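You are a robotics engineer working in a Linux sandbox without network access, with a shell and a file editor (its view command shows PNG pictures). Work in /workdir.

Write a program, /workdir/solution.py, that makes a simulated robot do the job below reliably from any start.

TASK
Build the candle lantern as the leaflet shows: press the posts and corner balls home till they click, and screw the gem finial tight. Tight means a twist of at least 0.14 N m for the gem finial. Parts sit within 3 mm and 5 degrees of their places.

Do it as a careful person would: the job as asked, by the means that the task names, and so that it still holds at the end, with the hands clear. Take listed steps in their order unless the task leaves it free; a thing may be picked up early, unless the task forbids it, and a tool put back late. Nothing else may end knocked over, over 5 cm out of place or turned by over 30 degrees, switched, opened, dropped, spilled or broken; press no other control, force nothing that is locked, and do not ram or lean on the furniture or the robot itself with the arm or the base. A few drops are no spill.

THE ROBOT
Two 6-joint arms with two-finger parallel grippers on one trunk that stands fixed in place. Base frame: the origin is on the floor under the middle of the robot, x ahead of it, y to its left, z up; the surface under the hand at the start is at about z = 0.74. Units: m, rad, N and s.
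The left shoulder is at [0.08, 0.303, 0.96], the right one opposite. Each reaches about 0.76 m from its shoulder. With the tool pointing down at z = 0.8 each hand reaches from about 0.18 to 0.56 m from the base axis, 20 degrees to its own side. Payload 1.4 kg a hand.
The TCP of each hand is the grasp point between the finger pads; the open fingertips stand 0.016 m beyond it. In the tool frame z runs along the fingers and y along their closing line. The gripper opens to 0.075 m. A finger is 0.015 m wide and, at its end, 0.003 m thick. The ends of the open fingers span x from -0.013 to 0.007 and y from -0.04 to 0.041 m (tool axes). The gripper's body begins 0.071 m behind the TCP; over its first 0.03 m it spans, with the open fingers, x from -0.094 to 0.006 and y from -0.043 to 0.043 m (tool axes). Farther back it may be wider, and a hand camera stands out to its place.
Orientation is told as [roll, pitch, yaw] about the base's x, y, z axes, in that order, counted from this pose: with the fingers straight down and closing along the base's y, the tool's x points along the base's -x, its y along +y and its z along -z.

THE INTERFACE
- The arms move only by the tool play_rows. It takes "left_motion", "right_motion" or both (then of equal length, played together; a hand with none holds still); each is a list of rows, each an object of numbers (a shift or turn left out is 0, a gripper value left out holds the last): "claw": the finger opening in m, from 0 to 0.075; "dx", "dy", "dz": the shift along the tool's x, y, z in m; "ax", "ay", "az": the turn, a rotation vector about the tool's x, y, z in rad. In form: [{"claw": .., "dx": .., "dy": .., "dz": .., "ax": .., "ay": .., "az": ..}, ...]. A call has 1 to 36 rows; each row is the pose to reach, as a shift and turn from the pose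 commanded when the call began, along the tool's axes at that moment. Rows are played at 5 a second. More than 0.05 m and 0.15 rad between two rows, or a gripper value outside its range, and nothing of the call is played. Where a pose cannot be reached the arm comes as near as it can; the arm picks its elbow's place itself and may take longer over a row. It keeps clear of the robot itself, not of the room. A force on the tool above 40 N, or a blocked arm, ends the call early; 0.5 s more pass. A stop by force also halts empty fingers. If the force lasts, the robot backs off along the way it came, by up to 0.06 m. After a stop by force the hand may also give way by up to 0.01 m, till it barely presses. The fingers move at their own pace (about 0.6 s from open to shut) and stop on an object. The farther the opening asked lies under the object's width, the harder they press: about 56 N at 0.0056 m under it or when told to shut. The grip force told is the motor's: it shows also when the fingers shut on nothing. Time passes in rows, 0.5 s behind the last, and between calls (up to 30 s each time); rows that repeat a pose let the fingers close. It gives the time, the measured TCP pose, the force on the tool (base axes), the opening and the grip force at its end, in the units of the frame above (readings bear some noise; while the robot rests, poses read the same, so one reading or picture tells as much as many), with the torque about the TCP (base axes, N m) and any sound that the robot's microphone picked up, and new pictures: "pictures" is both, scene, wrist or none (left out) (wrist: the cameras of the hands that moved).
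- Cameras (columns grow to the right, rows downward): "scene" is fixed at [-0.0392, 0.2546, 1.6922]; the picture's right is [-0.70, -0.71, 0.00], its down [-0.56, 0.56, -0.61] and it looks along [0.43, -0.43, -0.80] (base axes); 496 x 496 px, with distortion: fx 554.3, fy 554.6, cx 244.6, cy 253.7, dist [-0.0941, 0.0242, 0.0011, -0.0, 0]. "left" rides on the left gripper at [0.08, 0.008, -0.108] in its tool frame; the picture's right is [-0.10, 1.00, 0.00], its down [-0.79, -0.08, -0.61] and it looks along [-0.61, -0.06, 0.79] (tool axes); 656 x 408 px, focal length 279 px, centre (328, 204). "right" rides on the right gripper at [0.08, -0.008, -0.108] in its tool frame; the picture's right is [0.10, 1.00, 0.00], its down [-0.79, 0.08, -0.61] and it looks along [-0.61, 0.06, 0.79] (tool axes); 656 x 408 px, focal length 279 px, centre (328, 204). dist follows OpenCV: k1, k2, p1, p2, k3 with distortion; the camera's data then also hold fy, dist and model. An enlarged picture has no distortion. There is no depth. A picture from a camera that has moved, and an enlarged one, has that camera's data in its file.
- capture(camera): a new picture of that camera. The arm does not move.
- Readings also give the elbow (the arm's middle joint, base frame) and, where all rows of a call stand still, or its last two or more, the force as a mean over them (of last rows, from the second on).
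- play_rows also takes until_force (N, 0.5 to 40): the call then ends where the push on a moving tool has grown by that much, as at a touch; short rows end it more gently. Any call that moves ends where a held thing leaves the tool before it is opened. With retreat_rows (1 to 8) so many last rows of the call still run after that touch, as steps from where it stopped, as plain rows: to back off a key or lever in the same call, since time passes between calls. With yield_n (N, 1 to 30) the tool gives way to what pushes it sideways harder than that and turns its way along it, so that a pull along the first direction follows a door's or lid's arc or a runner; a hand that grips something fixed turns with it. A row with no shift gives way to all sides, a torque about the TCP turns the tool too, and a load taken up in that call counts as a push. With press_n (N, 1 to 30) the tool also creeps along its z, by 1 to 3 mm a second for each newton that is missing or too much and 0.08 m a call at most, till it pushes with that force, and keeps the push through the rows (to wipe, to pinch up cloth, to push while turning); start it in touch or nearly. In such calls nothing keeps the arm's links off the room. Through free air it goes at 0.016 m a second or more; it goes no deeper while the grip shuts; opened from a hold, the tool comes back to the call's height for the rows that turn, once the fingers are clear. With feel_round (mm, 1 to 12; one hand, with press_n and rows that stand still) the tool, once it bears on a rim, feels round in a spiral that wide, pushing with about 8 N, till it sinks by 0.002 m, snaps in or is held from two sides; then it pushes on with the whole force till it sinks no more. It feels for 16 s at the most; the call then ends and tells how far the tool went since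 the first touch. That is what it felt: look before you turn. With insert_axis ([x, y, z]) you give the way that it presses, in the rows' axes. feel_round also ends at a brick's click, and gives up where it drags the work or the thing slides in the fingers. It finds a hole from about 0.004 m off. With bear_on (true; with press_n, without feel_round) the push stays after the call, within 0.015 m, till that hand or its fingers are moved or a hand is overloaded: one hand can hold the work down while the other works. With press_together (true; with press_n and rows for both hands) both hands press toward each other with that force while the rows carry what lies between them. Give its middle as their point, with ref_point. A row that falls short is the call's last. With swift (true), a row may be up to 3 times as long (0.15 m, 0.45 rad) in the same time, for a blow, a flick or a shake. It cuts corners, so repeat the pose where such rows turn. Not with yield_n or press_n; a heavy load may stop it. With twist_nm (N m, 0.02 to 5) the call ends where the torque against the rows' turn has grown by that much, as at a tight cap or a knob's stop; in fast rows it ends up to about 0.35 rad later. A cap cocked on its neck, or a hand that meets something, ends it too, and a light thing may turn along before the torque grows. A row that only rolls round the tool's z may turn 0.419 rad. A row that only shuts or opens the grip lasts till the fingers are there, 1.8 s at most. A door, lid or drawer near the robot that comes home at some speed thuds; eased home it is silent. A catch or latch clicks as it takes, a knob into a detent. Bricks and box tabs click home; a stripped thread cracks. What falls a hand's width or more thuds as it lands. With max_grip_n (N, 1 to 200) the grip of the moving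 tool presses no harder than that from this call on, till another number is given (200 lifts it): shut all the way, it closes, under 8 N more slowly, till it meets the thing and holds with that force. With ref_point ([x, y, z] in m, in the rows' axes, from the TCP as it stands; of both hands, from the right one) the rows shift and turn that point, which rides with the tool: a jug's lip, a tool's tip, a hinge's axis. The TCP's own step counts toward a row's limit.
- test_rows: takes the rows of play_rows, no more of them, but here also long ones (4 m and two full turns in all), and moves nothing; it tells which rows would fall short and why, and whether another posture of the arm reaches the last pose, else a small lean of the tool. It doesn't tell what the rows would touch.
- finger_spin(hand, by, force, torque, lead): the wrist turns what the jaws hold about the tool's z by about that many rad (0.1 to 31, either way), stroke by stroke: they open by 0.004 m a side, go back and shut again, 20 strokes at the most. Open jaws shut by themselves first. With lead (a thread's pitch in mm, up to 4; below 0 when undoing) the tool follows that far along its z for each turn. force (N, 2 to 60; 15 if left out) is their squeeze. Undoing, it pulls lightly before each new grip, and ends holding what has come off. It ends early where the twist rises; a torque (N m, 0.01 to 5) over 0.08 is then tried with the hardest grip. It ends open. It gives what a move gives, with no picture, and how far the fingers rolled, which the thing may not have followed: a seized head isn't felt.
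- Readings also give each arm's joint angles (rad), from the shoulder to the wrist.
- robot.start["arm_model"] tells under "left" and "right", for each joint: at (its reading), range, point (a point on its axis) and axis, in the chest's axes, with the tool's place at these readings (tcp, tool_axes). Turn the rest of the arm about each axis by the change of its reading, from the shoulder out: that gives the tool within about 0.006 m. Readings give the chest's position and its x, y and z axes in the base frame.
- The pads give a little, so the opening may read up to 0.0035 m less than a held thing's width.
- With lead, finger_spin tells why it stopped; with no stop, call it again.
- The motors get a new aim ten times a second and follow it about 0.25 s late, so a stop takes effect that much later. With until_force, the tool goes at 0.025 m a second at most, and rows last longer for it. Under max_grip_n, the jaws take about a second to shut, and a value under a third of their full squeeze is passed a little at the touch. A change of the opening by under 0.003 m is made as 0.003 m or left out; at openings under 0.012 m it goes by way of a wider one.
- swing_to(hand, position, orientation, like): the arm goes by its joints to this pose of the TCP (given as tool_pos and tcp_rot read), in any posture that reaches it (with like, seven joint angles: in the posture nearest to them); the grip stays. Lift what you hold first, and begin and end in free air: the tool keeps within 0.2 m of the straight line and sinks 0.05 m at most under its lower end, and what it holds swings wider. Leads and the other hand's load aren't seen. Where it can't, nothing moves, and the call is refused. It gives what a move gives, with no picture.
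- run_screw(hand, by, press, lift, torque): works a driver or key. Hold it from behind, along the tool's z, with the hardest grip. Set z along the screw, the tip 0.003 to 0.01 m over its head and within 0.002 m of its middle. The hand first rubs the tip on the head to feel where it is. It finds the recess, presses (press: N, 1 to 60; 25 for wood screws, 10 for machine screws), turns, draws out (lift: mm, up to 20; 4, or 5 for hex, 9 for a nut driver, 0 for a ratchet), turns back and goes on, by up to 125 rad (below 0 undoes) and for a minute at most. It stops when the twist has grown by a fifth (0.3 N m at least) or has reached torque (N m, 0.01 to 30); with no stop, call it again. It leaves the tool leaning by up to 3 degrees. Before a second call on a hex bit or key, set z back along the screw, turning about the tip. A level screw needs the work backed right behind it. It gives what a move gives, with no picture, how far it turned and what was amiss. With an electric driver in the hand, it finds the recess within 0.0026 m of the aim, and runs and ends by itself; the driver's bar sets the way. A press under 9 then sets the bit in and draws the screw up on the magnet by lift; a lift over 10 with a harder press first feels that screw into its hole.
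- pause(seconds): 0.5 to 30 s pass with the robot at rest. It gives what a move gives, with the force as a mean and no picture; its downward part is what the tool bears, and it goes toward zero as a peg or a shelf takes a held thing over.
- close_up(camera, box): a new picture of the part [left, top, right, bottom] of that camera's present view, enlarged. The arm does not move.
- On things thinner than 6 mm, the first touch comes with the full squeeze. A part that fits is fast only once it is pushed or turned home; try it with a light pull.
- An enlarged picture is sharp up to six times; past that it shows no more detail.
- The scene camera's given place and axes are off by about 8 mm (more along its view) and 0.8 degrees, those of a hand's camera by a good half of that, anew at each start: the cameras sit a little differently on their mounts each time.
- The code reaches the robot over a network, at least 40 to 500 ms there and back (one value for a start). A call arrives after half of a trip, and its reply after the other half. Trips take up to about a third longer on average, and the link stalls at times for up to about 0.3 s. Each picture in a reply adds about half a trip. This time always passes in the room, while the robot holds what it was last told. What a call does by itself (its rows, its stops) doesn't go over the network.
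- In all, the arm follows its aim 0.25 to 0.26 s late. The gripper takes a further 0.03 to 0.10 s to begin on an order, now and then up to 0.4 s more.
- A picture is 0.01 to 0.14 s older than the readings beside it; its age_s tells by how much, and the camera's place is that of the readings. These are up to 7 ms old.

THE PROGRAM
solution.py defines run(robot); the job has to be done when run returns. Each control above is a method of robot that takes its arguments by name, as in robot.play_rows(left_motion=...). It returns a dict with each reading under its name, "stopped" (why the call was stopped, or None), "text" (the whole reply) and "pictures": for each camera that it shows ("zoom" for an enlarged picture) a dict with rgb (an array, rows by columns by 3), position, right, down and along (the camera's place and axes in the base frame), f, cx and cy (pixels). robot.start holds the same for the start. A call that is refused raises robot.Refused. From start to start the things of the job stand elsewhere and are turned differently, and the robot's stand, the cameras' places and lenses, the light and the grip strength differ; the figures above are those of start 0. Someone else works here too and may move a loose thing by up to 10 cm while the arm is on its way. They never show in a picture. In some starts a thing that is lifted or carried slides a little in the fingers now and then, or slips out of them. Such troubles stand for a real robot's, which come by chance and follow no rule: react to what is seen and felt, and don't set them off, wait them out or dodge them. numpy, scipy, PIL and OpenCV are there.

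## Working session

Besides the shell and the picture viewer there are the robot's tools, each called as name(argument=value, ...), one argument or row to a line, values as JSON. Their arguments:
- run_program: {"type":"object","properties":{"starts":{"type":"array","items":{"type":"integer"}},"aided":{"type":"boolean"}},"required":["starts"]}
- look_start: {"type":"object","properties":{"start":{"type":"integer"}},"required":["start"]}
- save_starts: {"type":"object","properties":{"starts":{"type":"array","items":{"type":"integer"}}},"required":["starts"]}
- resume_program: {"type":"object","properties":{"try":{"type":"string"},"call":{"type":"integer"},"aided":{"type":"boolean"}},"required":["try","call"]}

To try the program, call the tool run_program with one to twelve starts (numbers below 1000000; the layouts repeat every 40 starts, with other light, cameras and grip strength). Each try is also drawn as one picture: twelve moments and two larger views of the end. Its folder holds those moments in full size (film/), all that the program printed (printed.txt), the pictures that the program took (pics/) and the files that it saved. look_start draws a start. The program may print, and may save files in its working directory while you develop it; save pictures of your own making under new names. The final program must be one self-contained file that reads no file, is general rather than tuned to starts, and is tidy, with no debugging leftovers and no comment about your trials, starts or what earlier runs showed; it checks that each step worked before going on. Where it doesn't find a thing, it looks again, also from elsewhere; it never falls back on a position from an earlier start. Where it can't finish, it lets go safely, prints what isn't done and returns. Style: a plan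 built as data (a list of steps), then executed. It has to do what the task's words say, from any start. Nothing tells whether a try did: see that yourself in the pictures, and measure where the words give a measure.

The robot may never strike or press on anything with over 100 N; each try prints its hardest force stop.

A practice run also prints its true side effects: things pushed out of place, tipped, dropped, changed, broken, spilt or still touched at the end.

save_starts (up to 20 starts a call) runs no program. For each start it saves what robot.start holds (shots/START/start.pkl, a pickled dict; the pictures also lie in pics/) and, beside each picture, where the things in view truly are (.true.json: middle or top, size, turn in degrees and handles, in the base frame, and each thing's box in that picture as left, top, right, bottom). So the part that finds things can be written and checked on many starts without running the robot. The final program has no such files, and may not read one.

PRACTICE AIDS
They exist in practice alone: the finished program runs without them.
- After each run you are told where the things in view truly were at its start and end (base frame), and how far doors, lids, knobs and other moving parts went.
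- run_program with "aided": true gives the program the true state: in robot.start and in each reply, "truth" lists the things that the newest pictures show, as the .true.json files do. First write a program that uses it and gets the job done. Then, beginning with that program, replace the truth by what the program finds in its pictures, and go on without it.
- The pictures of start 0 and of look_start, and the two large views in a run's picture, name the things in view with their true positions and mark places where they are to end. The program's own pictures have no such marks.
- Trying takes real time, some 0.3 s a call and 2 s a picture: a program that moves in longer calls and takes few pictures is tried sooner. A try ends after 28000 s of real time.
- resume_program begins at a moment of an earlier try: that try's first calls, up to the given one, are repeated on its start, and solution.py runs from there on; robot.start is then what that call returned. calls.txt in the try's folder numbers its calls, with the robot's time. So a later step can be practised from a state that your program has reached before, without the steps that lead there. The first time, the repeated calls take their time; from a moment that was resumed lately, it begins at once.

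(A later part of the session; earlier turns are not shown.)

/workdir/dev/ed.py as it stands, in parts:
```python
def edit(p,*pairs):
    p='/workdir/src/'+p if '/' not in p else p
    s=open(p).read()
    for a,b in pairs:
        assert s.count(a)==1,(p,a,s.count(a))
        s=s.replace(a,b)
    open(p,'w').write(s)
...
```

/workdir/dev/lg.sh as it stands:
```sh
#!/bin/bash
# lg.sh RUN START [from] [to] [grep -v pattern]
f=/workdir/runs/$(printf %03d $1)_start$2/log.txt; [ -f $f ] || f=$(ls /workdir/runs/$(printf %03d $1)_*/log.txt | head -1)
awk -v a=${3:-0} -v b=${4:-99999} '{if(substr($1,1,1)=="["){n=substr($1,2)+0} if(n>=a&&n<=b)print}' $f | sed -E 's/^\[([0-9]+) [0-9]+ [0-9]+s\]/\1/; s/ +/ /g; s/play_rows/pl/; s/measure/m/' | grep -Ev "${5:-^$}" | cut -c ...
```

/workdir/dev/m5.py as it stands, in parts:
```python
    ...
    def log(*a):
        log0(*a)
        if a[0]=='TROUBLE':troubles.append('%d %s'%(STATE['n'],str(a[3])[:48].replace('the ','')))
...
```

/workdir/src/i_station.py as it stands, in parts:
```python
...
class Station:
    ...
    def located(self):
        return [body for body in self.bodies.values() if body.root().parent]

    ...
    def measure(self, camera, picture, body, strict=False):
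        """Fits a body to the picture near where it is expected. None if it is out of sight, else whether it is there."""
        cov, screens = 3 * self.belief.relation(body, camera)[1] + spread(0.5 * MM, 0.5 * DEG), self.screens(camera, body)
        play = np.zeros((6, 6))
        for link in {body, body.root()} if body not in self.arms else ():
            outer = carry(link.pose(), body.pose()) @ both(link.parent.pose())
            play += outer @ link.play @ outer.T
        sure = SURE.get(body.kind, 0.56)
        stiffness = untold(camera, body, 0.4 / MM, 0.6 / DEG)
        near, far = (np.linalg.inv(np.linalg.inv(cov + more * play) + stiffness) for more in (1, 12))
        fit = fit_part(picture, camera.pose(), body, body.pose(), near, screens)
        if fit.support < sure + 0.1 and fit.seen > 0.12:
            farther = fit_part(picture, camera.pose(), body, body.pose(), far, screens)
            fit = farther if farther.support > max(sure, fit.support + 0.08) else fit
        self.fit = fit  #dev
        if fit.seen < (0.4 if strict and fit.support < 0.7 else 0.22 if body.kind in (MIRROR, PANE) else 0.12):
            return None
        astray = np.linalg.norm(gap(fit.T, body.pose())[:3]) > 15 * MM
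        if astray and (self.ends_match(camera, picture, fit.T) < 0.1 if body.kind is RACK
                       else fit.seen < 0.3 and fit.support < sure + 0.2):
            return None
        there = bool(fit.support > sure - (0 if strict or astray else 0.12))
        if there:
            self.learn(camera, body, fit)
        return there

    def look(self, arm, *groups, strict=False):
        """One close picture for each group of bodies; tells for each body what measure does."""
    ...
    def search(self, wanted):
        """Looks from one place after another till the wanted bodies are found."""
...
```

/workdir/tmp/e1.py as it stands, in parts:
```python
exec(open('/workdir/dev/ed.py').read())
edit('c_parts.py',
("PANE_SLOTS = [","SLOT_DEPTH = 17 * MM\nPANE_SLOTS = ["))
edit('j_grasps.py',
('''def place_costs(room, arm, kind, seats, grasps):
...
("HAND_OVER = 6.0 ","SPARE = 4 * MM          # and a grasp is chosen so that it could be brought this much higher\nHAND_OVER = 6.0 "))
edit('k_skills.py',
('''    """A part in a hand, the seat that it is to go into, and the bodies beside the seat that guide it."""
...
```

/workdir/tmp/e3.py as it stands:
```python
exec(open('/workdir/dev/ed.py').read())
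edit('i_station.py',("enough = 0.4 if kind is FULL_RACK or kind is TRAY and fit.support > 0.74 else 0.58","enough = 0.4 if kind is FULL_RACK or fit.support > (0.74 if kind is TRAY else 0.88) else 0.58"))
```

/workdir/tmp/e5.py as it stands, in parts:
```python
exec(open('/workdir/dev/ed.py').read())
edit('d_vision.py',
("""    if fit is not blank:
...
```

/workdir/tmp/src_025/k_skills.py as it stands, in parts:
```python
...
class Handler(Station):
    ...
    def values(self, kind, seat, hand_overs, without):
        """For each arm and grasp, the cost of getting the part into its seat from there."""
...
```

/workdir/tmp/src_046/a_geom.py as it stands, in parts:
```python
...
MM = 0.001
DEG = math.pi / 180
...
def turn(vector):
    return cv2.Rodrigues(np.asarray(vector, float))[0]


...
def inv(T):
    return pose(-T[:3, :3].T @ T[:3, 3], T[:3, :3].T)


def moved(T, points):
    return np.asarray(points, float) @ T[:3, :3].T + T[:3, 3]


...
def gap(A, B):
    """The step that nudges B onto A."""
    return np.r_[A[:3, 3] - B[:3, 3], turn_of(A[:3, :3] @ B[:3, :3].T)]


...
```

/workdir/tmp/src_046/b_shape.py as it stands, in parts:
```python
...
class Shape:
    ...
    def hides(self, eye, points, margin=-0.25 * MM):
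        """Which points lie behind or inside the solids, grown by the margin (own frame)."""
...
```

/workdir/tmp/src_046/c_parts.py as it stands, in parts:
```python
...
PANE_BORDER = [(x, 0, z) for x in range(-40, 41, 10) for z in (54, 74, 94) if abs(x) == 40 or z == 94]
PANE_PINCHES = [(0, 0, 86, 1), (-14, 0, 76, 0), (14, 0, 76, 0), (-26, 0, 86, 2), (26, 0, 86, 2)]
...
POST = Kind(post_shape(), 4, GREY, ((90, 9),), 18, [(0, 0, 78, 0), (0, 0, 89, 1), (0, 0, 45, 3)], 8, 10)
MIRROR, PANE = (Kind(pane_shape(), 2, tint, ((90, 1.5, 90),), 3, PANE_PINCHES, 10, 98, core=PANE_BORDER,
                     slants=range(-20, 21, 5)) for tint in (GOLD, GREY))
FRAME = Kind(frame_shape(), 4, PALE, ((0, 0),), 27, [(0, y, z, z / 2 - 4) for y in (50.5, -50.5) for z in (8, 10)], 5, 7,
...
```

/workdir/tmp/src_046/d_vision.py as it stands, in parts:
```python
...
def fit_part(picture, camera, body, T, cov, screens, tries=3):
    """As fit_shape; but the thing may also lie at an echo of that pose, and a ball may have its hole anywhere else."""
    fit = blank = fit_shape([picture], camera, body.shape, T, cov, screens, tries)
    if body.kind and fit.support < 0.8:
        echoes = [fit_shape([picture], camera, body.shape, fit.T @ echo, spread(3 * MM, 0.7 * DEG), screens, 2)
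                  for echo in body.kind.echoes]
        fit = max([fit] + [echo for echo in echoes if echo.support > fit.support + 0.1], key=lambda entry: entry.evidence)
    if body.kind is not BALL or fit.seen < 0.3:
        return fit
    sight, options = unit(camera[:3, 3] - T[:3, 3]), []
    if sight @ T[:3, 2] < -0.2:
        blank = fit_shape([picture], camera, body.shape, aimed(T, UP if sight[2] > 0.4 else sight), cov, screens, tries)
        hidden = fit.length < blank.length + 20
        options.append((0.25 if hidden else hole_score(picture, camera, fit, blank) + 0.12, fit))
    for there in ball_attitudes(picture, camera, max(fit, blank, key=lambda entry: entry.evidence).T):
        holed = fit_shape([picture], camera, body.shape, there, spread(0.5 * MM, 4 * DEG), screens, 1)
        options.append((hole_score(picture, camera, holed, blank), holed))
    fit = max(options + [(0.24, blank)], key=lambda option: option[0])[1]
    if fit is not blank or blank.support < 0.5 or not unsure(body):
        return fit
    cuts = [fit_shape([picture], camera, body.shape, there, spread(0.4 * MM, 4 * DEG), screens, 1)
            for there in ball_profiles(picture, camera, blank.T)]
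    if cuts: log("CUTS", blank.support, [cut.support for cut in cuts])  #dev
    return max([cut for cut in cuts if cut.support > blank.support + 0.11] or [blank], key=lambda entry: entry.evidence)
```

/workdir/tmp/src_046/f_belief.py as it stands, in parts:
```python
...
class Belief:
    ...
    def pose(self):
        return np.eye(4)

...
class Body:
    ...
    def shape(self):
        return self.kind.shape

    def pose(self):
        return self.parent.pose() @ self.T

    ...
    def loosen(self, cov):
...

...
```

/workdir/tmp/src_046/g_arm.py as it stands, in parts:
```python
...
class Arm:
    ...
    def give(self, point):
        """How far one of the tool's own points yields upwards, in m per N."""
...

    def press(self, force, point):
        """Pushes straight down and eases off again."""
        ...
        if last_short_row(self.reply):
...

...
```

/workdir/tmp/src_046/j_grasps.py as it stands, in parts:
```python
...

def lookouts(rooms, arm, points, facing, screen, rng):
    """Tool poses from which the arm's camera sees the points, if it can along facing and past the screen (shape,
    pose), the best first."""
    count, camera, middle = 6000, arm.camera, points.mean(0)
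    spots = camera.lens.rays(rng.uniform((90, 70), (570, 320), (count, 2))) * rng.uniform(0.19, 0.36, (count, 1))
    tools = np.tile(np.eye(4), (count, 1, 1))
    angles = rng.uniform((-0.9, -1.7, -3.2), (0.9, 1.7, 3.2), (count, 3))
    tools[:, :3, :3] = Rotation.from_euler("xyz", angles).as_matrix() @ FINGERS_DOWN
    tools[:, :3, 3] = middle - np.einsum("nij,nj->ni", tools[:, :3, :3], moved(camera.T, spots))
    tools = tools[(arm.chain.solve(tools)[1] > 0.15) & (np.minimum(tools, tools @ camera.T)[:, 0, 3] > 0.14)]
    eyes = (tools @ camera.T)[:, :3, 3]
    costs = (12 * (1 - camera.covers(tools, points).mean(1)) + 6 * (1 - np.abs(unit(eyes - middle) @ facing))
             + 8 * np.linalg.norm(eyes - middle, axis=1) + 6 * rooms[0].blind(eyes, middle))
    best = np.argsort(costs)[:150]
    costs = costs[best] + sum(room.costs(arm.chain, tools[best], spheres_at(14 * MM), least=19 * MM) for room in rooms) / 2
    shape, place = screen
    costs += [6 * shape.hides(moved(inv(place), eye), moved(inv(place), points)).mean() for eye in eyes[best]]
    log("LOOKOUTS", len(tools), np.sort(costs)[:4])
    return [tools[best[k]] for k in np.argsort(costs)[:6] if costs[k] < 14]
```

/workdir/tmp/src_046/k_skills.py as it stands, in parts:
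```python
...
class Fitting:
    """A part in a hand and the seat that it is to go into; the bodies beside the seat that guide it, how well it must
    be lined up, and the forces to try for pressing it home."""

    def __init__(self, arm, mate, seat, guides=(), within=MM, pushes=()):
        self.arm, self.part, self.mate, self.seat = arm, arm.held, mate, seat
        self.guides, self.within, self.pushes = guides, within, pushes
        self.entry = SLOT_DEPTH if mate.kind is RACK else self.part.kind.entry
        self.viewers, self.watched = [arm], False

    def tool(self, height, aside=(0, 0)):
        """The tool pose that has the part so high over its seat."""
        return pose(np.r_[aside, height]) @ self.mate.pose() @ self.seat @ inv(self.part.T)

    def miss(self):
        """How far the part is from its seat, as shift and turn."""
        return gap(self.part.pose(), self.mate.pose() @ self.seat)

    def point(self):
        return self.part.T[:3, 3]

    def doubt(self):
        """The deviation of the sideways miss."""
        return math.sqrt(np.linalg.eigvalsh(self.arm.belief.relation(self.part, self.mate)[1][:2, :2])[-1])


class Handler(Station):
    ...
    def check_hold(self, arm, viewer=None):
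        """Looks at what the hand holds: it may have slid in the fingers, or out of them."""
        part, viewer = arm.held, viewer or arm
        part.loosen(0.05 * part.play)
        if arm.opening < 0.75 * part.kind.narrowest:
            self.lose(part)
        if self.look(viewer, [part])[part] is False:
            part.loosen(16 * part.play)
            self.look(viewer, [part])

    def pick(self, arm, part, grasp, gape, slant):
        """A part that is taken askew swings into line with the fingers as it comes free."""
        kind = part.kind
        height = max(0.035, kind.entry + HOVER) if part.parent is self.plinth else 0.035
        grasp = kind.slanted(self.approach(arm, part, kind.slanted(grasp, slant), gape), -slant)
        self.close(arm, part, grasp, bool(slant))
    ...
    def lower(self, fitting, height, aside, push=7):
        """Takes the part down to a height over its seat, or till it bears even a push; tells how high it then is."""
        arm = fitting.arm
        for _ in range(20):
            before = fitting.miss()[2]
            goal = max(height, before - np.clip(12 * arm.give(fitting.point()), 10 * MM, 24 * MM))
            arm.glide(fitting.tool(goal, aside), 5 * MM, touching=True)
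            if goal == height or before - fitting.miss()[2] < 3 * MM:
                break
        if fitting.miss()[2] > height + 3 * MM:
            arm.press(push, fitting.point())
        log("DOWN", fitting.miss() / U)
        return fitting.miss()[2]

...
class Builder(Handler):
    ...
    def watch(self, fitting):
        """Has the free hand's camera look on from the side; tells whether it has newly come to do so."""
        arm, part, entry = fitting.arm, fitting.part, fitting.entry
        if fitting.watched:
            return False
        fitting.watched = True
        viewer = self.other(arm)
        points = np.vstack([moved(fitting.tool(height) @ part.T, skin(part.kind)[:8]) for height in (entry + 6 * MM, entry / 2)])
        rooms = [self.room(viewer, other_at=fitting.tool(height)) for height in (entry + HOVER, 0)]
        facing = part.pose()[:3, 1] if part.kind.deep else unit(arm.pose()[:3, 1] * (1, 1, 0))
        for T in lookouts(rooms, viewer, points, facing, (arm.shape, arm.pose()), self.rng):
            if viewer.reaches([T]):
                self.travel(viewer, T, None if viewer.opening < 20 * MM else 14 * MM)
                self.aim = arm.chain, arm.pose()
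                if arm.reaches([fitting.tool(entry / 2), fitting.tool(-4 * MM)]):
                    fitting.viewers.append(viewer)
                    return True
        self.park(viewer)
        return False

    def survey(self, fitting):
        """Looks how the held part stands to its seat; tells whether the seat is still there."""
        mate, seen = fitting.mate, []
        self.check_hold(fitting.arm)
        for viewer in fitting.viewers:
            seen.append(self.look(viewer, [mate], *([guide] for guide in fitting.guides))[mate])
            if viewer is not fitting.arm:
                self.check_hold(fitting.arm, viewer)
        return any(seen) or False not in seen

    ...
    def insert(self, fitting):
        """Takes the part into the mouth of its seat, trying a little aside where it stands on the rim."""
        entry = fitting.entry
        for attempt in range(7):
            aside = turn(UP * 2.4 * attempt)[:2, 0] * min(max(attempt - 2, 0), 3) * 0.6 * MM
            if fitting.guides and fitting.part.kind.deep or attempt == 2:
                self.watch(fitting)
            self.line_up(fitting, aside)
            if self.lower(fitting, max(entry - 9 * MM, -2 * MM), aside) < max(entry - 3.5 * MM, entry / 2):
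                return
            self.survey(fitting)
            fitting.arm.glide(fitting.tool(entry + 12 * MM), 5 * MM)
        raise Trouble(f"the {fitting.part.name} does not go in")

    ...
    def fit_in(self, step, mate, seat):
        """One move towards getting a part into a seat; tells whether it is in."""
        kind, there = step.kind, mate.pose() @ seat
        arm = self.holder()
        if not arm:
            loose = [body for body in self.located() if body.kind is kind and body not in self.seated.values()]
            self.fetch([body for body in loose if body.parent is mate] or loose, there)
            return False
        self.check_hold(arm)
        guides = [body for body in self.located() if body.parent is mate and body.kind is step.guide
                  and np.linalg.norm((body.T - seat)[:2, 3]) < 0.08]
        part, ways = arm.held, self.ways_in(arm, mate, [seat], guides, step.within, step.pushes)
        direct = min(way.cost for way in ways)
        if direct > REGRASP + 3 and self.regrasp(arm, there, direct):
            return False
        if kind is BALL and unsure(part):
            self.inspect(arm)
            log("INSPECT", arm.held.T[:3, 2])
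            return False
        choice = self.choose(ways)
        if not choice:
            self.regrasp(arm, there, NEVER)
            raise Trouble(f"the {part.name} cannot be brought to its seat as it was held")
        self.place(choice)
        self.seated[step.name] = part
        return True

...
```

```bash
cd /workdir; cat > tmp/e4.py <<'E'
exec(open('/workdir/dev/ed.py').read())
edit('c_parts.py',("3, PANE_PINCHES, 10, 98, core=PANE_BORDER,\n                     slants=","3, PANE_PINCHES, 10, 98, core=PANE_BORDER,\n                     echoes=[3 * Y], slants="))
edit('d_vision.py',("    if body.kind and fit.support < 0.8:","    if body.kind and fit.support < (0.5 if body.kind.deep else 0.8):"))
edit('i_station.py',("0.22 if body.kind in (MIRROR, PANE) else 0.12","0.22 if body.kind in (MIRROR, PANE, POST) else 0.12"))
edit('j_grasps.py',
("def lookouts(rooms, arm, points, facing, screen, rng):","def lookouts(rooms, arm, points, facing, screens, rng):"),
("if it can along facing and past the screen (shape,\n    pose), the best first.","if it can along facing and past the screens (shape,\n    pose), the best first."),
('''    shape, place = screen
    costs += [6 * shape.hides(moved(inv(place), eye), moved(inv(place), points)).mean() for eye in eyes[best]]
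''','''    for shape, place in screens:
        costs += [6 * shape.hides(moved(inv(place), eye), moved(inv(place), points)).mean() for eye in eyes[best]]
'''))
edit('k_skills.py',
('''    def doubt(self):
''','''    def landmarks(self, viewer):
        """The guides for a camera to look at, the nearest first; the holder's sees only those beside the seat."""
        guides = [guide for guide in self.guides if viewer is not self.arm or np.linalg.norm((guide.T - self.seat)[:2, 3]) < 0.08]
        return sorted(guides, key=lambda guide: np.linalg.norm(gap(guide.pose(), viewer.camera.pose())[:3]))

    def doubt(self):
'''),
("the bodies beside the seat that guide it, how well it must","the bodies that guide it or show the way, how well it must"),
('''        for T in lookouts(rooms, viewer, points, facing, (arm.shape, arm.pose()), self.rng):
''','''        screens = [arm, *(body for body in self.seated.values() if body.kind.deep and body.parent)]
        for T in lookouts(rooms, viewer, points, facing, [(screen.shape, screen.pose()) for screen in screens], self.rng):
'''),
("*([guide] for guide in fitting.guides))[mate])","*([guide] for guide in fitting.landmarks(viewer)))[mate])"),
('''            if self.lower(fitting, max(entry - 9 * MM, -2 * MM), aside) < max(entry - 3.5 * MM, entry / 2):
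''','''            height = self.lower(fitting, max(entry - 9 * MM, -2 * MM), aside)
            if height < max(entry - 3.5 * MM, entry / 2) and np.linalg.norm(fitting.miss()[:2]) < 7 * MM:
'''),
('''        guides = [body for body in self.located() if body.parent is mate and body.kind is step.guide
                  and np.linalg.norm((body.T - seat)[:2, 3]) < 0.08]
''','''        guides = [body for body in self.located() if body.parent is mate and body.kind is step.guide]
'''),
('''        """Looks at what the hand holds: it may have slid in the fingers, or out of them."""''',
'''        """Looks at what the hand holds: it may have slid in the fingers, or out of them; a pane may have swung round."""'''),
('''            part.loosen(16 * part.play)
            self.look(viewer, [part])
''','''            part.loosen(16 * part.play)
            held, pad = part.T, pose(part.kind.pad)
            for swing in (0, 15, -15, 30, -30) if part.kind.deep and viewer is not arm else (0,):
                part.T = pad @ pose(R=turn(Y * swing * DEG)) @ inv(pad) @ held
                if self.look(viewer, [part], strict=bool(swing))[part]:
                    return
            part.T = held
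'''))
E
python tmp/e4.py; cat > tmp/u5.py <<'E'
import re,glob,numpy as np
v=[]
for f in glob.glob('/workdir/runs/04[236]_start*/log.txt'):
    L=[l for l in open(f) if re.search(r'ALIGN|DOWN|\] IN |TROUBLE',l)]
    for a,b,c in zip(L,L[1:],L[2:]):
        if 'ALIGN' in a and 'DOWN' in b and 'ALIGN' not in c:
            x=np.array(re.search(r'DOWN \[(.*?)\]',b)[1].split(),float);v.append(np.hypot(*x[:2]))
            if v[-1]>4.5:print(f[14:27],b.strip()[:90])
print(len(v),np.percentile(v,[50,90,99]))
E
python tmp/u5.py; sed -n 85,100p src/f_belief.py
```

```text
043_start101/ [830 946 152s] DOWN [-2.46  4.03 81.34  1.74  0.49 -0.17]
046_start120/ [661 658 159s] DOWN [-5.65 11.37 73.64  2.85  1.18 -0.01]
046_start123/ [708 748 166s] DOWN [-12.05  -5.6   79.63  -1.16   2.41   0.31]
046_start125/ [634 803 163s] DOWN [19.6  -3.7  91.16 -0.65 -4.01 -0.39]
046_start122/ [624 932 133s] DOWN [-3.22 -4.04 86.67 -1.03  0.63  0.11]
042_start86/l [745 809 152s] DOWN [-1.06  4.83 78.48  1.39  0.6  -0.03]
504 [0.6674204  1.33177323 4.67744825]

    def absorb(self, step):
        self.T = nudged(self.T, step)

    def put(self, parent, T, cov, play=None):
        """Starts afresh at T in the parent; play is how far it may shift there unnoticed."""
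        self.parent, self.T, self.play = parent, T, cov if play is None else play
        self.belief.restate(self.slot, self.belief.jacobian(), cov)

    def loosen(self, cov):
        self.belief.cov[self.slot, self.slot] += cov

    def expect(self, frame, T, deviations):
        """Takes it as measured that the body is at T in a frame, within deviations along T's own axes."""
        there = frame.pose() @ T
        info = both(there) @ np.diag(np.asarray(deviations, float) ** -2) @ both(there).T
```

```bash
cd /workdir; W=130 dev/lg.sh 46 120 625 700 'test_rows|FRONT| m . (left|right) |None sup' | head -70; echo;  W=130 dev/lg.sh 46 123 680 745 'test_rows|FRONT| m ' | head -40
```

```text
626 pl r 12 [ 64.9 141.03 90.45 -39.28 -11.42 -54.35] F[ 2. -1. 1.] T[-0.01 0.1 -0.04] w10.1 
628 m l pane 3 True sup 0.70 seen 0.57 surp 1 moved [-0. -0.5 -0. -0.3 0. 0.1] z1.6
631 m l post 4 True sup 0.80 seen 0.15 surp 1 moved [-0.7 1.4 -2.2 0.2 0.1 0. ] z4.5
632 m r plinth True sup 0.84 seen 0.39 surp 1 moved [ 0.1 1.2 0.3 -0. -0.1 0.2] z2.7
633 m r post 3 True sup 0.65 seen 0.78 surp 1 moved [ 0.1 0. -0.2 0. 0. 0.1] z3.6
634 m r post 4 True sup 0.63 seen 0.79 surp 1 moved [-0. 0.3 0. -0. -0. -0. ] z3.6
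635 m r pane 3 True sup 0.65 seen 0.88 surp 6 moved [ 1.5 -1.3 0.6 -0.3 -0. -0.4] z2.4
635 ALIGN [ 2.87 -1.78 31.89 -1.52 -0.28 -0.38] doubt 0.42
636 pl l 6 [21.5 -2.68 17.32 -0.62 1.72 0.23] F[ 4. -6. 3.] T[0.03 0.05 0. ] w2.1 
637 pl l 4 [-0.09 0.98 0.11 -0.05 -0.2 -0.34] F[-1. 2. -0.] T[ 0.03 0.05 -0.03] w2.1 
638 pl l 4 [ 0.74 1. -0.73 0.03 0.07 -0.26] F[ 4. -7. 2.] T[0.07 0. 0. ] w2.1 
639 pl l 6 [-5.03 -0.03 -3.96 0.04 -0.34 -0.27] F[ 1. -1. 2.] T[ 0.05 0.02 -0.07] w2.1 
640 m l pane 3 True sup 0.72 seen 0.58 surp 1 moved [-0. 0. -0. 0.1 -0. 0.2] z1.6
643 m l post 4 True sup 0.73 seen 0.22 surp 0 moved [ 0.8 0.6 -0.7 0.1 0. 0.1] z3.9
644 m r plinth True sup 0.83 seen 0.40 surp 0 moved [ 0.1 -0. 0.1 -0. -0. -0. ] z2.6
645 m r post 3 True sup 0.65 seen 0.78 surp 0 moved [-0. -0.1 -0. -0. 0. 0. ] z3.6
646 m r post 4 True sup 0.63 seen 0.79 surp 0 moved [-0. 0. 0. 0. -0. -0.] z3.6
647 m r pane 3 True sup 0.59 seen 0.87 surp 3 moved [ 0.4 -0. -0. -0.1 -0. -0.4] z2.5
647 ALIGN [-0.45 -1.12 8.87 0.01 0.16 -0.07] doubt 0.37
648 pl l 4 [ 2.94 1.63 1.36 -0.13 -0.02 0.04] F[ 2. -3. 1.] T[ 0.03 0.02 -0.01] w2.1 
649 pl l 5 [-3.19 0.05 -1.96 -0.11 -0.55 0.05] F[ 3. -7. 2.] T[0.09 0.08 0.01] w2.1 
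650 pl l 4 [ 0.42 -0.26 -0.42 -0.01 0.35 0.13] F[-4. 7. -2.] T[-0.07 -0.02 0.02] w2.1 
651 pl l 5 [-4.35 -1.09 -2.26 -0. -0.34 0.14] F[-3. 6. -1.] T[ 0.06 0.07 -0.03] w2.1 
652 m l pane 3 True sup 0.73 seen 0.58 surp 1 moved [-0.2 0.1 0. 0.1 0.1 0.2] z1.6
655 m l post 4 True sup 0.76 seen 0.22 surp 0 moved [ 0.4 0.1 -0.2 0. -0. -0. ] z4.1
656 m r plinth True sup 0.82 seen 0.40 surp 0 moved [ 0. -0. 0. -0. -0. -0.] z2.6
657 m r post 3 True sup 0.65 seen 0.78 surp 0 moved [-0. -0.1 -0. 0. 0. 0. ] z3.6
658 m r post 4 True sup 0.63 seen 0.79 surp 0 moved [-0. 0. 0. 0. -0. -0.] z3.6
659 m r pane 3 True sup 0.62 seen 0.87 surp 3 moved [ 0.2 0. -0. -0.1 -0.1 -0.4] z2.5
659 ALIGN [-0.47 -0.57 10.94 -0.1 0.04 -0.22] doubt 0.37
660 pl l 4 [14.73 1.5 13.9 -0.33 0.14 -0.12] F[ 0. -0. 0.] T[ 0.06 0.05 -0.08] w2.1 
661 pl l 13 [-0.02 0.14 -2.08 -0.08 0.35 0.15] F[-5. 11. -4.] T[-0.01 0.02 -0.01] w2.1 
661 DOWN [-5.65 11.37 73.64 2.85 1.18 -0.01]
662 m l pane 3 True sup 0.75 seen 0.52 surp 11 moved [ 0.5 -7.9 2.4 -4. -1.4 -3.1] z1.6
664 m l post 3 True sup 0.46 seen 0.26 surp 4 moved [ 1. -0. 0.4 0.1 0. -0.1] z4.5
665 m l post 4 True sup 0.45 seen 0.34 surp 10 moved [-2.7 6.1 -1. -1. -0.6 1.1] z2.5
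666 m r plinth True sup 0.79 seen 0.40 surp 15 moved [-3.2 4.8 0. 0. -0. 0.1] z2.7
667 m r post 3 True sup 0.69 seen 0.70 surp 0 moved [-0.1 -0.1 0.1 0. 0. 0.1] z3.6
668 m r post 4 True sup 0.63 seen 0.73 surp 2 moved [-0.3 0. -0.1 0. -0. -0.5] z3.6
669 m r pane 3 True sup 0.49 seen 0.64 surp 13 moved [-2. 3.1 -0.4 2.2 1.9 0.7] z2.7
670 pl l 4 [32.01 2.27 14.74 -2.57 0.97 -0.79] F[ 3. -5. 1.] T[ 0.04 0.17 -0.23] w2.1 
671 pl l 13 [-2.01 -2.98 -2.79 1.46 -0.13 0.86] F[-1. 0. -3.] T[-0.22 -0.1 -0.1 ] w2.1 
671 DOWN [-4.49 3.81 46.94 1.02 0.82 -1.98]
672 m l pane 3 True sup 0.79 seen 0.23 surp 1 moved [ 0.4 -0.1 -0.2 -0.1 -0.3 -0.1] z1.6
674 m l post 3 True sup 0.78 seen 0.35 surp 7 moved [-2.7 6.2 0.5 -0.3 0. 0.5] z2.9
675 m l post 4 True sup 0.47 seen 0.16 surp 1 moved [ 1.6 0.9 0.2 -0.1 0.1 0.9] z2.2
676 m r plinth True sup 0.79 seen 0.39 surp 1 moved [-0.9 -0.4 0. -0. -0. -0. ] z2.7
677 m r post 3 True sup 0.73 seen 0.60 surp 1 moved [ 0.1 -0.2 -0.2 0.1 0.1 0.1] z3.6
678 m r post 4 True sup 0.65 seen 0.74 surp 0 moved [-0. -0.1 0. 0. -0. -0.2] z3.6
679 m r pane 3 False sup 0.43 seen 0.52 surp -1 moved [ 0. 0. -0. 0. -0. -0.] z2.9
680 m r pane 3 False sup 0.43 seen 0.50 surp -1 moved [ 0. 0. -0. 0. -0. -0.] z2.9
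681 pl l 5 [33.17 2.44 23.34 -1.64 0.41 -1.48] F[ 1. -1. 2.] T[ 0.01 0.13 -0.23] w2.1 
682 pl l 3 [ 1.84 -0.66 1.83 0.05 -0.01 0.01] F[ 1. -1. 2.] T[-0.04 0.14 -0.19] w2.1 
683 pl l 13 [-4.09 -1.93 -3.06 1.13 -0.14 0.59] F[-0. 1. -3.] T[-0.22 0.01 -0.11] w2.1 
683 DOWN [-1.4 -2.26 14.97 -0.29 0.34 -1.5 ]
686 m l post 3 True sup 0.72 seen 0.45 surp 0 moved [ 0. 0.2 0.3 0.1 -0. 0. ] z1.7
688 m r plinth True sup 0.85 seen 0.31 surp 4 moved [-0.3 0.1 -0.1 -0. 0. 0.2] z2.7
689 m r post 3 True sup 0.73 seen 0.52 surp 10 moved [ 0. 0.5 0.2 0.3 -0.1 0.4] z3.6
690 m r post 4 True sup 0.67 seen 0.76 surp 4 moved [ 0.2 -0.2 0.1 -0. -0. 0.1] z3.6
691 m r pane 3 True sup 0.51 seen 0.31 surp 11 moved [ 7.4 7. 0.7 6.5 -5.7 4.6] z3.0
692 pl l 4 [21.37 1.03 18.47 7.78 -2.65 -3.58] F[ 0. -5. 4.] T[ 1.02 -0.33 0.42] w2.3 
693 pl l 13 [-9.96 1.48 -6.67 -2.26 -0.56 1.87] F[-1. 2. 0.] T[ 0.26 -0.29 0.18] w2.1 
693 DOWN [ 8.39 3. 9.35 1.92 -4.47 0.01]
696 m l post 3 True sup 0.74 seen 0.41 surp 2 moved [ 3. 3. 0.8 -0.2 0.9 -2. ] z1.5
698 m r plinth True sup 0.82 seen 0.33 surp 2 moved [ 1.2 0.7 0. -0. 0.1 1. ] z2.7
699 m r post 3 True sup 0.73 seen 0.46 surp 2 moved [-0.2 -0.2 0.1 -0.1 -0.1 0.6] z3.7
700 m r post 4 True sup 0.67 seen 0.75 surp 6 moved [ 0.2 0.3 0.3 -0. 0.1 0. ] z3.6

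684 ALIGN [ 0.61 -1.77 8.28 -0.42 0.23 0.35] doubt 0.35
685 pl r 4 [ 2.55 1.05 1.53 0.14 -0.26 0.38] F[-0. 0. 1.] T[-0.06 0.04 0.04] w2.1 
693 ALIGN [ 0.32 -1.65 4.05 -0.26 -0.07 0.35] doubt 0.36
694 pl r 5 [-1.3 0.87 -0.58 0.22 0.04 0.38] F[0. 0. 1.] T[-0.01 0.02 0.02] w2.1 
695 pl r 4 [-0.22 0.27 0.29 -0.15 0.05 0.14] F[-0. -0. 2.] T[-0.1 -0.05 -0.03] w2.1 
703 ALIGN [ 0.69 -0.95 5.96 -0.24 0.09 -0.07] doubt 0.35
704 pl r 4 [ 0.34 1.35 -0.05 -0.17 -0.1 -0.13] F[2. 1. 1.] T[-0.04 0.05 0.05] w2.1 
705 pl r 4 [ 0.2 -0.6 -0.26 -0.07 0.02 -0.11] F[0. 0. 2.] T[-0.02 0.04 -0.05] w2.1 
706 pl r 4 [ 0.12 -0.39 -0.08 0.15 0.13 -0.1 ] F[ 0. -1. 0.] T[0.01 0.05 0.02] w2.1 
707 pl r 4 [12.2 -1.04 9.79 -0.07 0.02 -0.02] F[-1. 0. 7.] T[-0.07 0.24 0.12] w2.1 
708 pl r 13 [-1.63 -0.26 -3.04 -0.12 -0.03 -0.24] F[ 3. 2. -2.] T[-0.01 -0.06 0. ] w2.1 
708 DOWN [-12.05 -5.6 79.63 -1.16 2.41 0.31]
717 pl r 5 [34.1 -1.49 11.47 4.34 -0.03 4.21] F[-0. -1. 2.] T[-0.12 0.05 0.29] w2.1 
717 DOWN [ 0.37 2.63 61.1 0.09 -0.15 1.86]
726 pl r 5 [16.77 4.79 14.77 -1.78 0.19 -1.99] F[-0. -1. 2.] T[0.03 0.11 0.02] w2.1 
727 pl r 4 [13.68 -1.06 11.09 0.13 0.01 0.07] F[3. 1. 2.] T[0.05 0.21 0.05] w2.1 
727 DOWN [ 1.15 -1.14 21.19 -0.23 0.04 0.35]
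736 pl r 5 [17.17 -2.84 13.75 0.23 0.04 0.03] F[-4. -2. 6.] T[-0.14 0.48 0.02] w2.1 
736 DOWN [ 0.97 -0.43 0.67 -0.17 0.03 0.52]
744 IN [ 0.7 0.76 0.45 -0.26 -0.02 0.43]
745 pl r 2 [0. 0. 0. 0. 0. 0.] F[0. 0. 2.] T[-0.04 0.06 0.03] w10.0 
```

```bash
cd /workdir; cat > tmp/e5.py <<'E'
exec(open('/workdir/dev/ed.py').read())
edit('k_skills.py',
('''        if fitting.miss()[2] > height + 3 * MM:
            arm.press(push, fitting.point())
''','''        for force in sorted({min(push, 9 * MM / arm.give(fitting.point())), push}):
            if fitting.miss()[2] > height + 3 * MM:
                arm.press(force, fitting.point())
'''),
('''            if viewer is not fitting.arm:
                self.check_hold(fitting.arm, viewer)
''','''            if viewer is not fitting.arm and fitting.miss()[2] > 0.8 * fitting.entry:
                self.check_hold(fitting.arm, viewer)
            elif viewer is not fitting.arm:
                self.look(viewer, [fitting.part])
'''))
E
python tmp/e5.py; dev/build.sh m2; W=130 dev/lg.sh 46 128 0 82 'test_rows|FRONT| m |pl ' | grep -i "finial\|TROUBLE"; W=130 dev/lg.sh 46 128 1520 1545 'test_rows|FRONT| m . (left|right)'; W=130 dev/lg.sh 46 124 822 840 'test_rows|FRONT| m . (left|right)'; grep "WORK PLACE" runs/046_start*/log.txt | cut -c1-120
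```

```text
2713 solution.py
53 examine finial sup 0.31 seen 0.96 col 0.97 [ 0.34 -0.33 0.75] tilt 41/47
80 TROUBLE arms calibrated : cannot find the finial
1520 m l roof True sup 0.62 seen 0.74 surp 0 moved [ 0.1 -0.2 -0. -0. 0. 0.1] z2.5
1521 m l finial True sup 0.79 seen 0.93 surp 0 moved [-0.1 -0.2 0.1 0. 0.2 0.2] z4.5
1521 SEATED [True] [-0.11 -0.18 0.1 0.01 0.15 0.16]
1523 pl l 28 [ -19.01 1.54 5.92 -38.87 -0.47 -176.11] F[ 3. -2. 1.] T[-0.01 0.04 -0.03] w40.9 
1524 m l finial True sup 0.84 seen 0.93 surp 0 moved [-0.1 0. 0. -0.1 -0. -0.1] z4.5
1526 pl l 2 [ 1.34 0.45 12.22 0.56 -0.53 0.29] F[ 6. -5. 2.] T[ 0.01 0.06 -0.06] w40.9 
1527 m l finial True sup 0.83 seen 0.93 surp 0 moved [ 0. -0.3 0. -0.1 -0. -0.1] z4.5
1529 pl l 4 [ 0.55 1.31 25.73 0.34 0.31 0.1 ] F[ 3. -3. 1.] T[ 0.02 -0.01 0.06] w40.9 
1530 pl l 1 [-2.33 -0.97 -0.74 -0.22 0.18 -0.08] F[-5. 2. -2.] T[ 0.02 -0.06 0.05] w40.9 
1531 pl l 1 [-0.3 -0.02 -1.31 0.09 -0.05 -0.19] F[-0. -0. -1.] T[ 0. -0.01 0. ] w40.9 
1532 pl l 1 [ 0.92 -0.52 -0.21 -0.02 0.01 -0.19] F[-3. 2. -0.] T[-0.02 -0.01 0. ] w40.9 
1533 pl l 3 [ 0.21 -0.42 -35.48 -0.25 -0.1 0.04] F[-6. 5. -4.] T[-0.03 -0.05 -0.04] w40.9 
1533 TROUBLE gem finial screwed tight : the fingers do not get round the finial
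1535 pl l 3 [ 0.81 -0.79 -0.68 -0.08 0.03 0.3 ] F[-5. 4. -3.] T[-0.01 -0.01 -0.02] w40.9 
1536 m l finial True sup 0.85 seen 0.93 surp 0 moved [-0. -0.3 -0. -0.1 0. -0. ] z4.5
1538 pl l 2 [ 1.5 1.42 14.23 -0.14 0.08 0.45] F[ 0. -1. 0.] T[0.05 0.02 0.04] w40.9 
1539 m l finial True sup 0.82 seen 0.93 surp 1 moved [ 0.2 0.7 -0.1 0. 0. 0.1] z4.5
1541 pl l 4 [-1.19 0.89 25.21 0.27 0.04 -0.33] F[ 3. -2. 1.] T[0.07 0.03 0.02] w40.9 
1542 pl l 1 [-0.33 -0.05 -1.42 0.43 0.05 -0.49] F[ 4. -4. 1.] T[-0.01 0.03 0.03] w40.9 
1543 pl l 1 [-0.61 -1.1 0.15 -0.02 0.05 -0.21] F[-6. 3. -2.] T[-0.01 -0.02 0.01] w40.9 
1544 pl l 1 [-0.33 -0. -1.42 -0.2 -0.06 0.02] F[-2. -0. -1.] T[ 0.02 0. -0.01] w40.9 
1545 pl l 2 [0. 0. 0. 0. 0. 0.] F[-3. 2. 0.] T[-0.07 -0.01 -0.02] w26.7 
822 FETCH ball 2 right cost 4.2 tilt 20 [-3.25 5.63 9.69] slant 0
823 pl r 16 [-425.95 -42.89 142.78 -15.16 -11.39 -26.69] F[-1. 1. 1.] T[-0.02 0.06 -0.1 ] w35.6 
824 m r ball 2 True sup 0.83 seen 0.93 surp 9 moved [-4.8 9.3 3.1 0.3 0.3 0.3] z4.5
826 pl r 3 [12.91 -2.84 15.08 0.38 1.08 -0.18] F[-7. 6. 1.] T[-0.07 -0.04 -0.02] w35.6 
827 pl r 1 [-1.21 2.09 0.84 0.03 -0.08 -0.29] F[-4. 2. 1.] T[0.02 0.03 0. ] w35.6 
828 pl r 1 [-0.67 1.14 0.43 0.09 -0.15 -0.08] F[-3. 2. -0.] T[-0.04 -0.03 0. ] w35.6 
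829 m r ball 2 True sup 0.85 seen 0.88 surp 8 moved [ 1.1 3.1 0.2 0. -0. 0.2] z4.5
831 pl r 3 [ 1.67 3.24 17.63 0.09 -0.04 -0.07] F[-1. -2. 4.] T[0.07 0.06 0.1 ] w35.6 
832 pl r 1 [ 0.82 -0.77 2.85 -0.35 -0.2 0.12] F[-2. 0. 2.] T[0.07 0.1 0.02] w35.6 
833 pl r 1 [ 0.81 -0.76 2.83 -0.23 -0.21 0.13] F[-3. 1. 6.] T[-0.05 0.15 0.01] w35.6 
834 pl r 1 [ 0.76 -0.69 2.53 -0.14 0.12 0.13] F[-2. 0. 5.] T[0. 0.16 0.01] w35.6 
835 pl r 3 [ -9.49 -3.74 -25.58 -0.08 -0.14 0.2 ] F[ 2. -1. -1.] T[-0.02 0.01 -0.04] w35.6 
835 TROUBLE near left ball : the fingers do not get round the ball 2
836 FETCH ball 2 right cost 2.6 tilt 5 [ 0.74 2.75 11.32] slant 0
837 pl r 22 [ -11.25 26.46 -22.09 -1.79 22.29 -137.45] F[-3. 2. -1.] T[ 0.01 -0.05 -0.02] w35.6 
838 m r ball 2 True sup 0.93 seen 0.93 surp 4 moved [ 0.5 3.1 -0.5 0.2 0.1 0.2] z4.5
840 pl r 3 [-4.94 2.61 21.1 -0.84 -0.14 -0.86] F[ 3. -2. 1.] T[ 0.07 0.02 -0.02] w35.6 
runs/046_start120/log.txt:[78 125 38s] WORK PLACE [-0.11 -0.02  0.21] cost 18.2, staying 82.9
runs/046_start121/log.txt:[143 232 81s] WORK PLACE [-0.02 -0.01 -0.21] cost 16.1, staying 22.9
runs/046_start122/log.txt:[83 164 40s] WORK PLACE [-0.07 -0.01  0.21] cost 17.9, staying 59.7
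runs/046_start123/log.txt:[68 110 35s] WORK PLACE [0. 0. 0.] cost 15.3, staying 15.3
runs/046_start124/log.txt:[49 74 23s] WORK PLACE [-0.12 -0.01  0.  ] cost 21.4, staying 80.0
runs/046_start125/log.txt:[79 141 44s] WORK PLACE [-0.13  0.04  0.42] cost 19.3, staying 80.0
runs/046_start125/log.txt:[94 165 49s] WORK PLACE [0. 0. 0.] cost 16.9, staying 16.9
runs/046_start126/log.txt:[101 161 47s] WORK PLACE [-0.07 -0.01  0.  ] cost 20.2, staying 78.7
runs/046_start127/log.txt:[81 140 47s] WORK PLACE [-0.09 -0.01  0.  ] cost 17.8, staying 79.2
runs/046_start128/log.txt:[113 203 52s] WORK PLACE [-0.12  0.03 -0.21] cost 39.9, staying 125.0
runs/046_start129/log.txt:[90 140 43s] WORK PLACE [-0.11  0.01 -0.21] cost 18.6, staying 61.7
```

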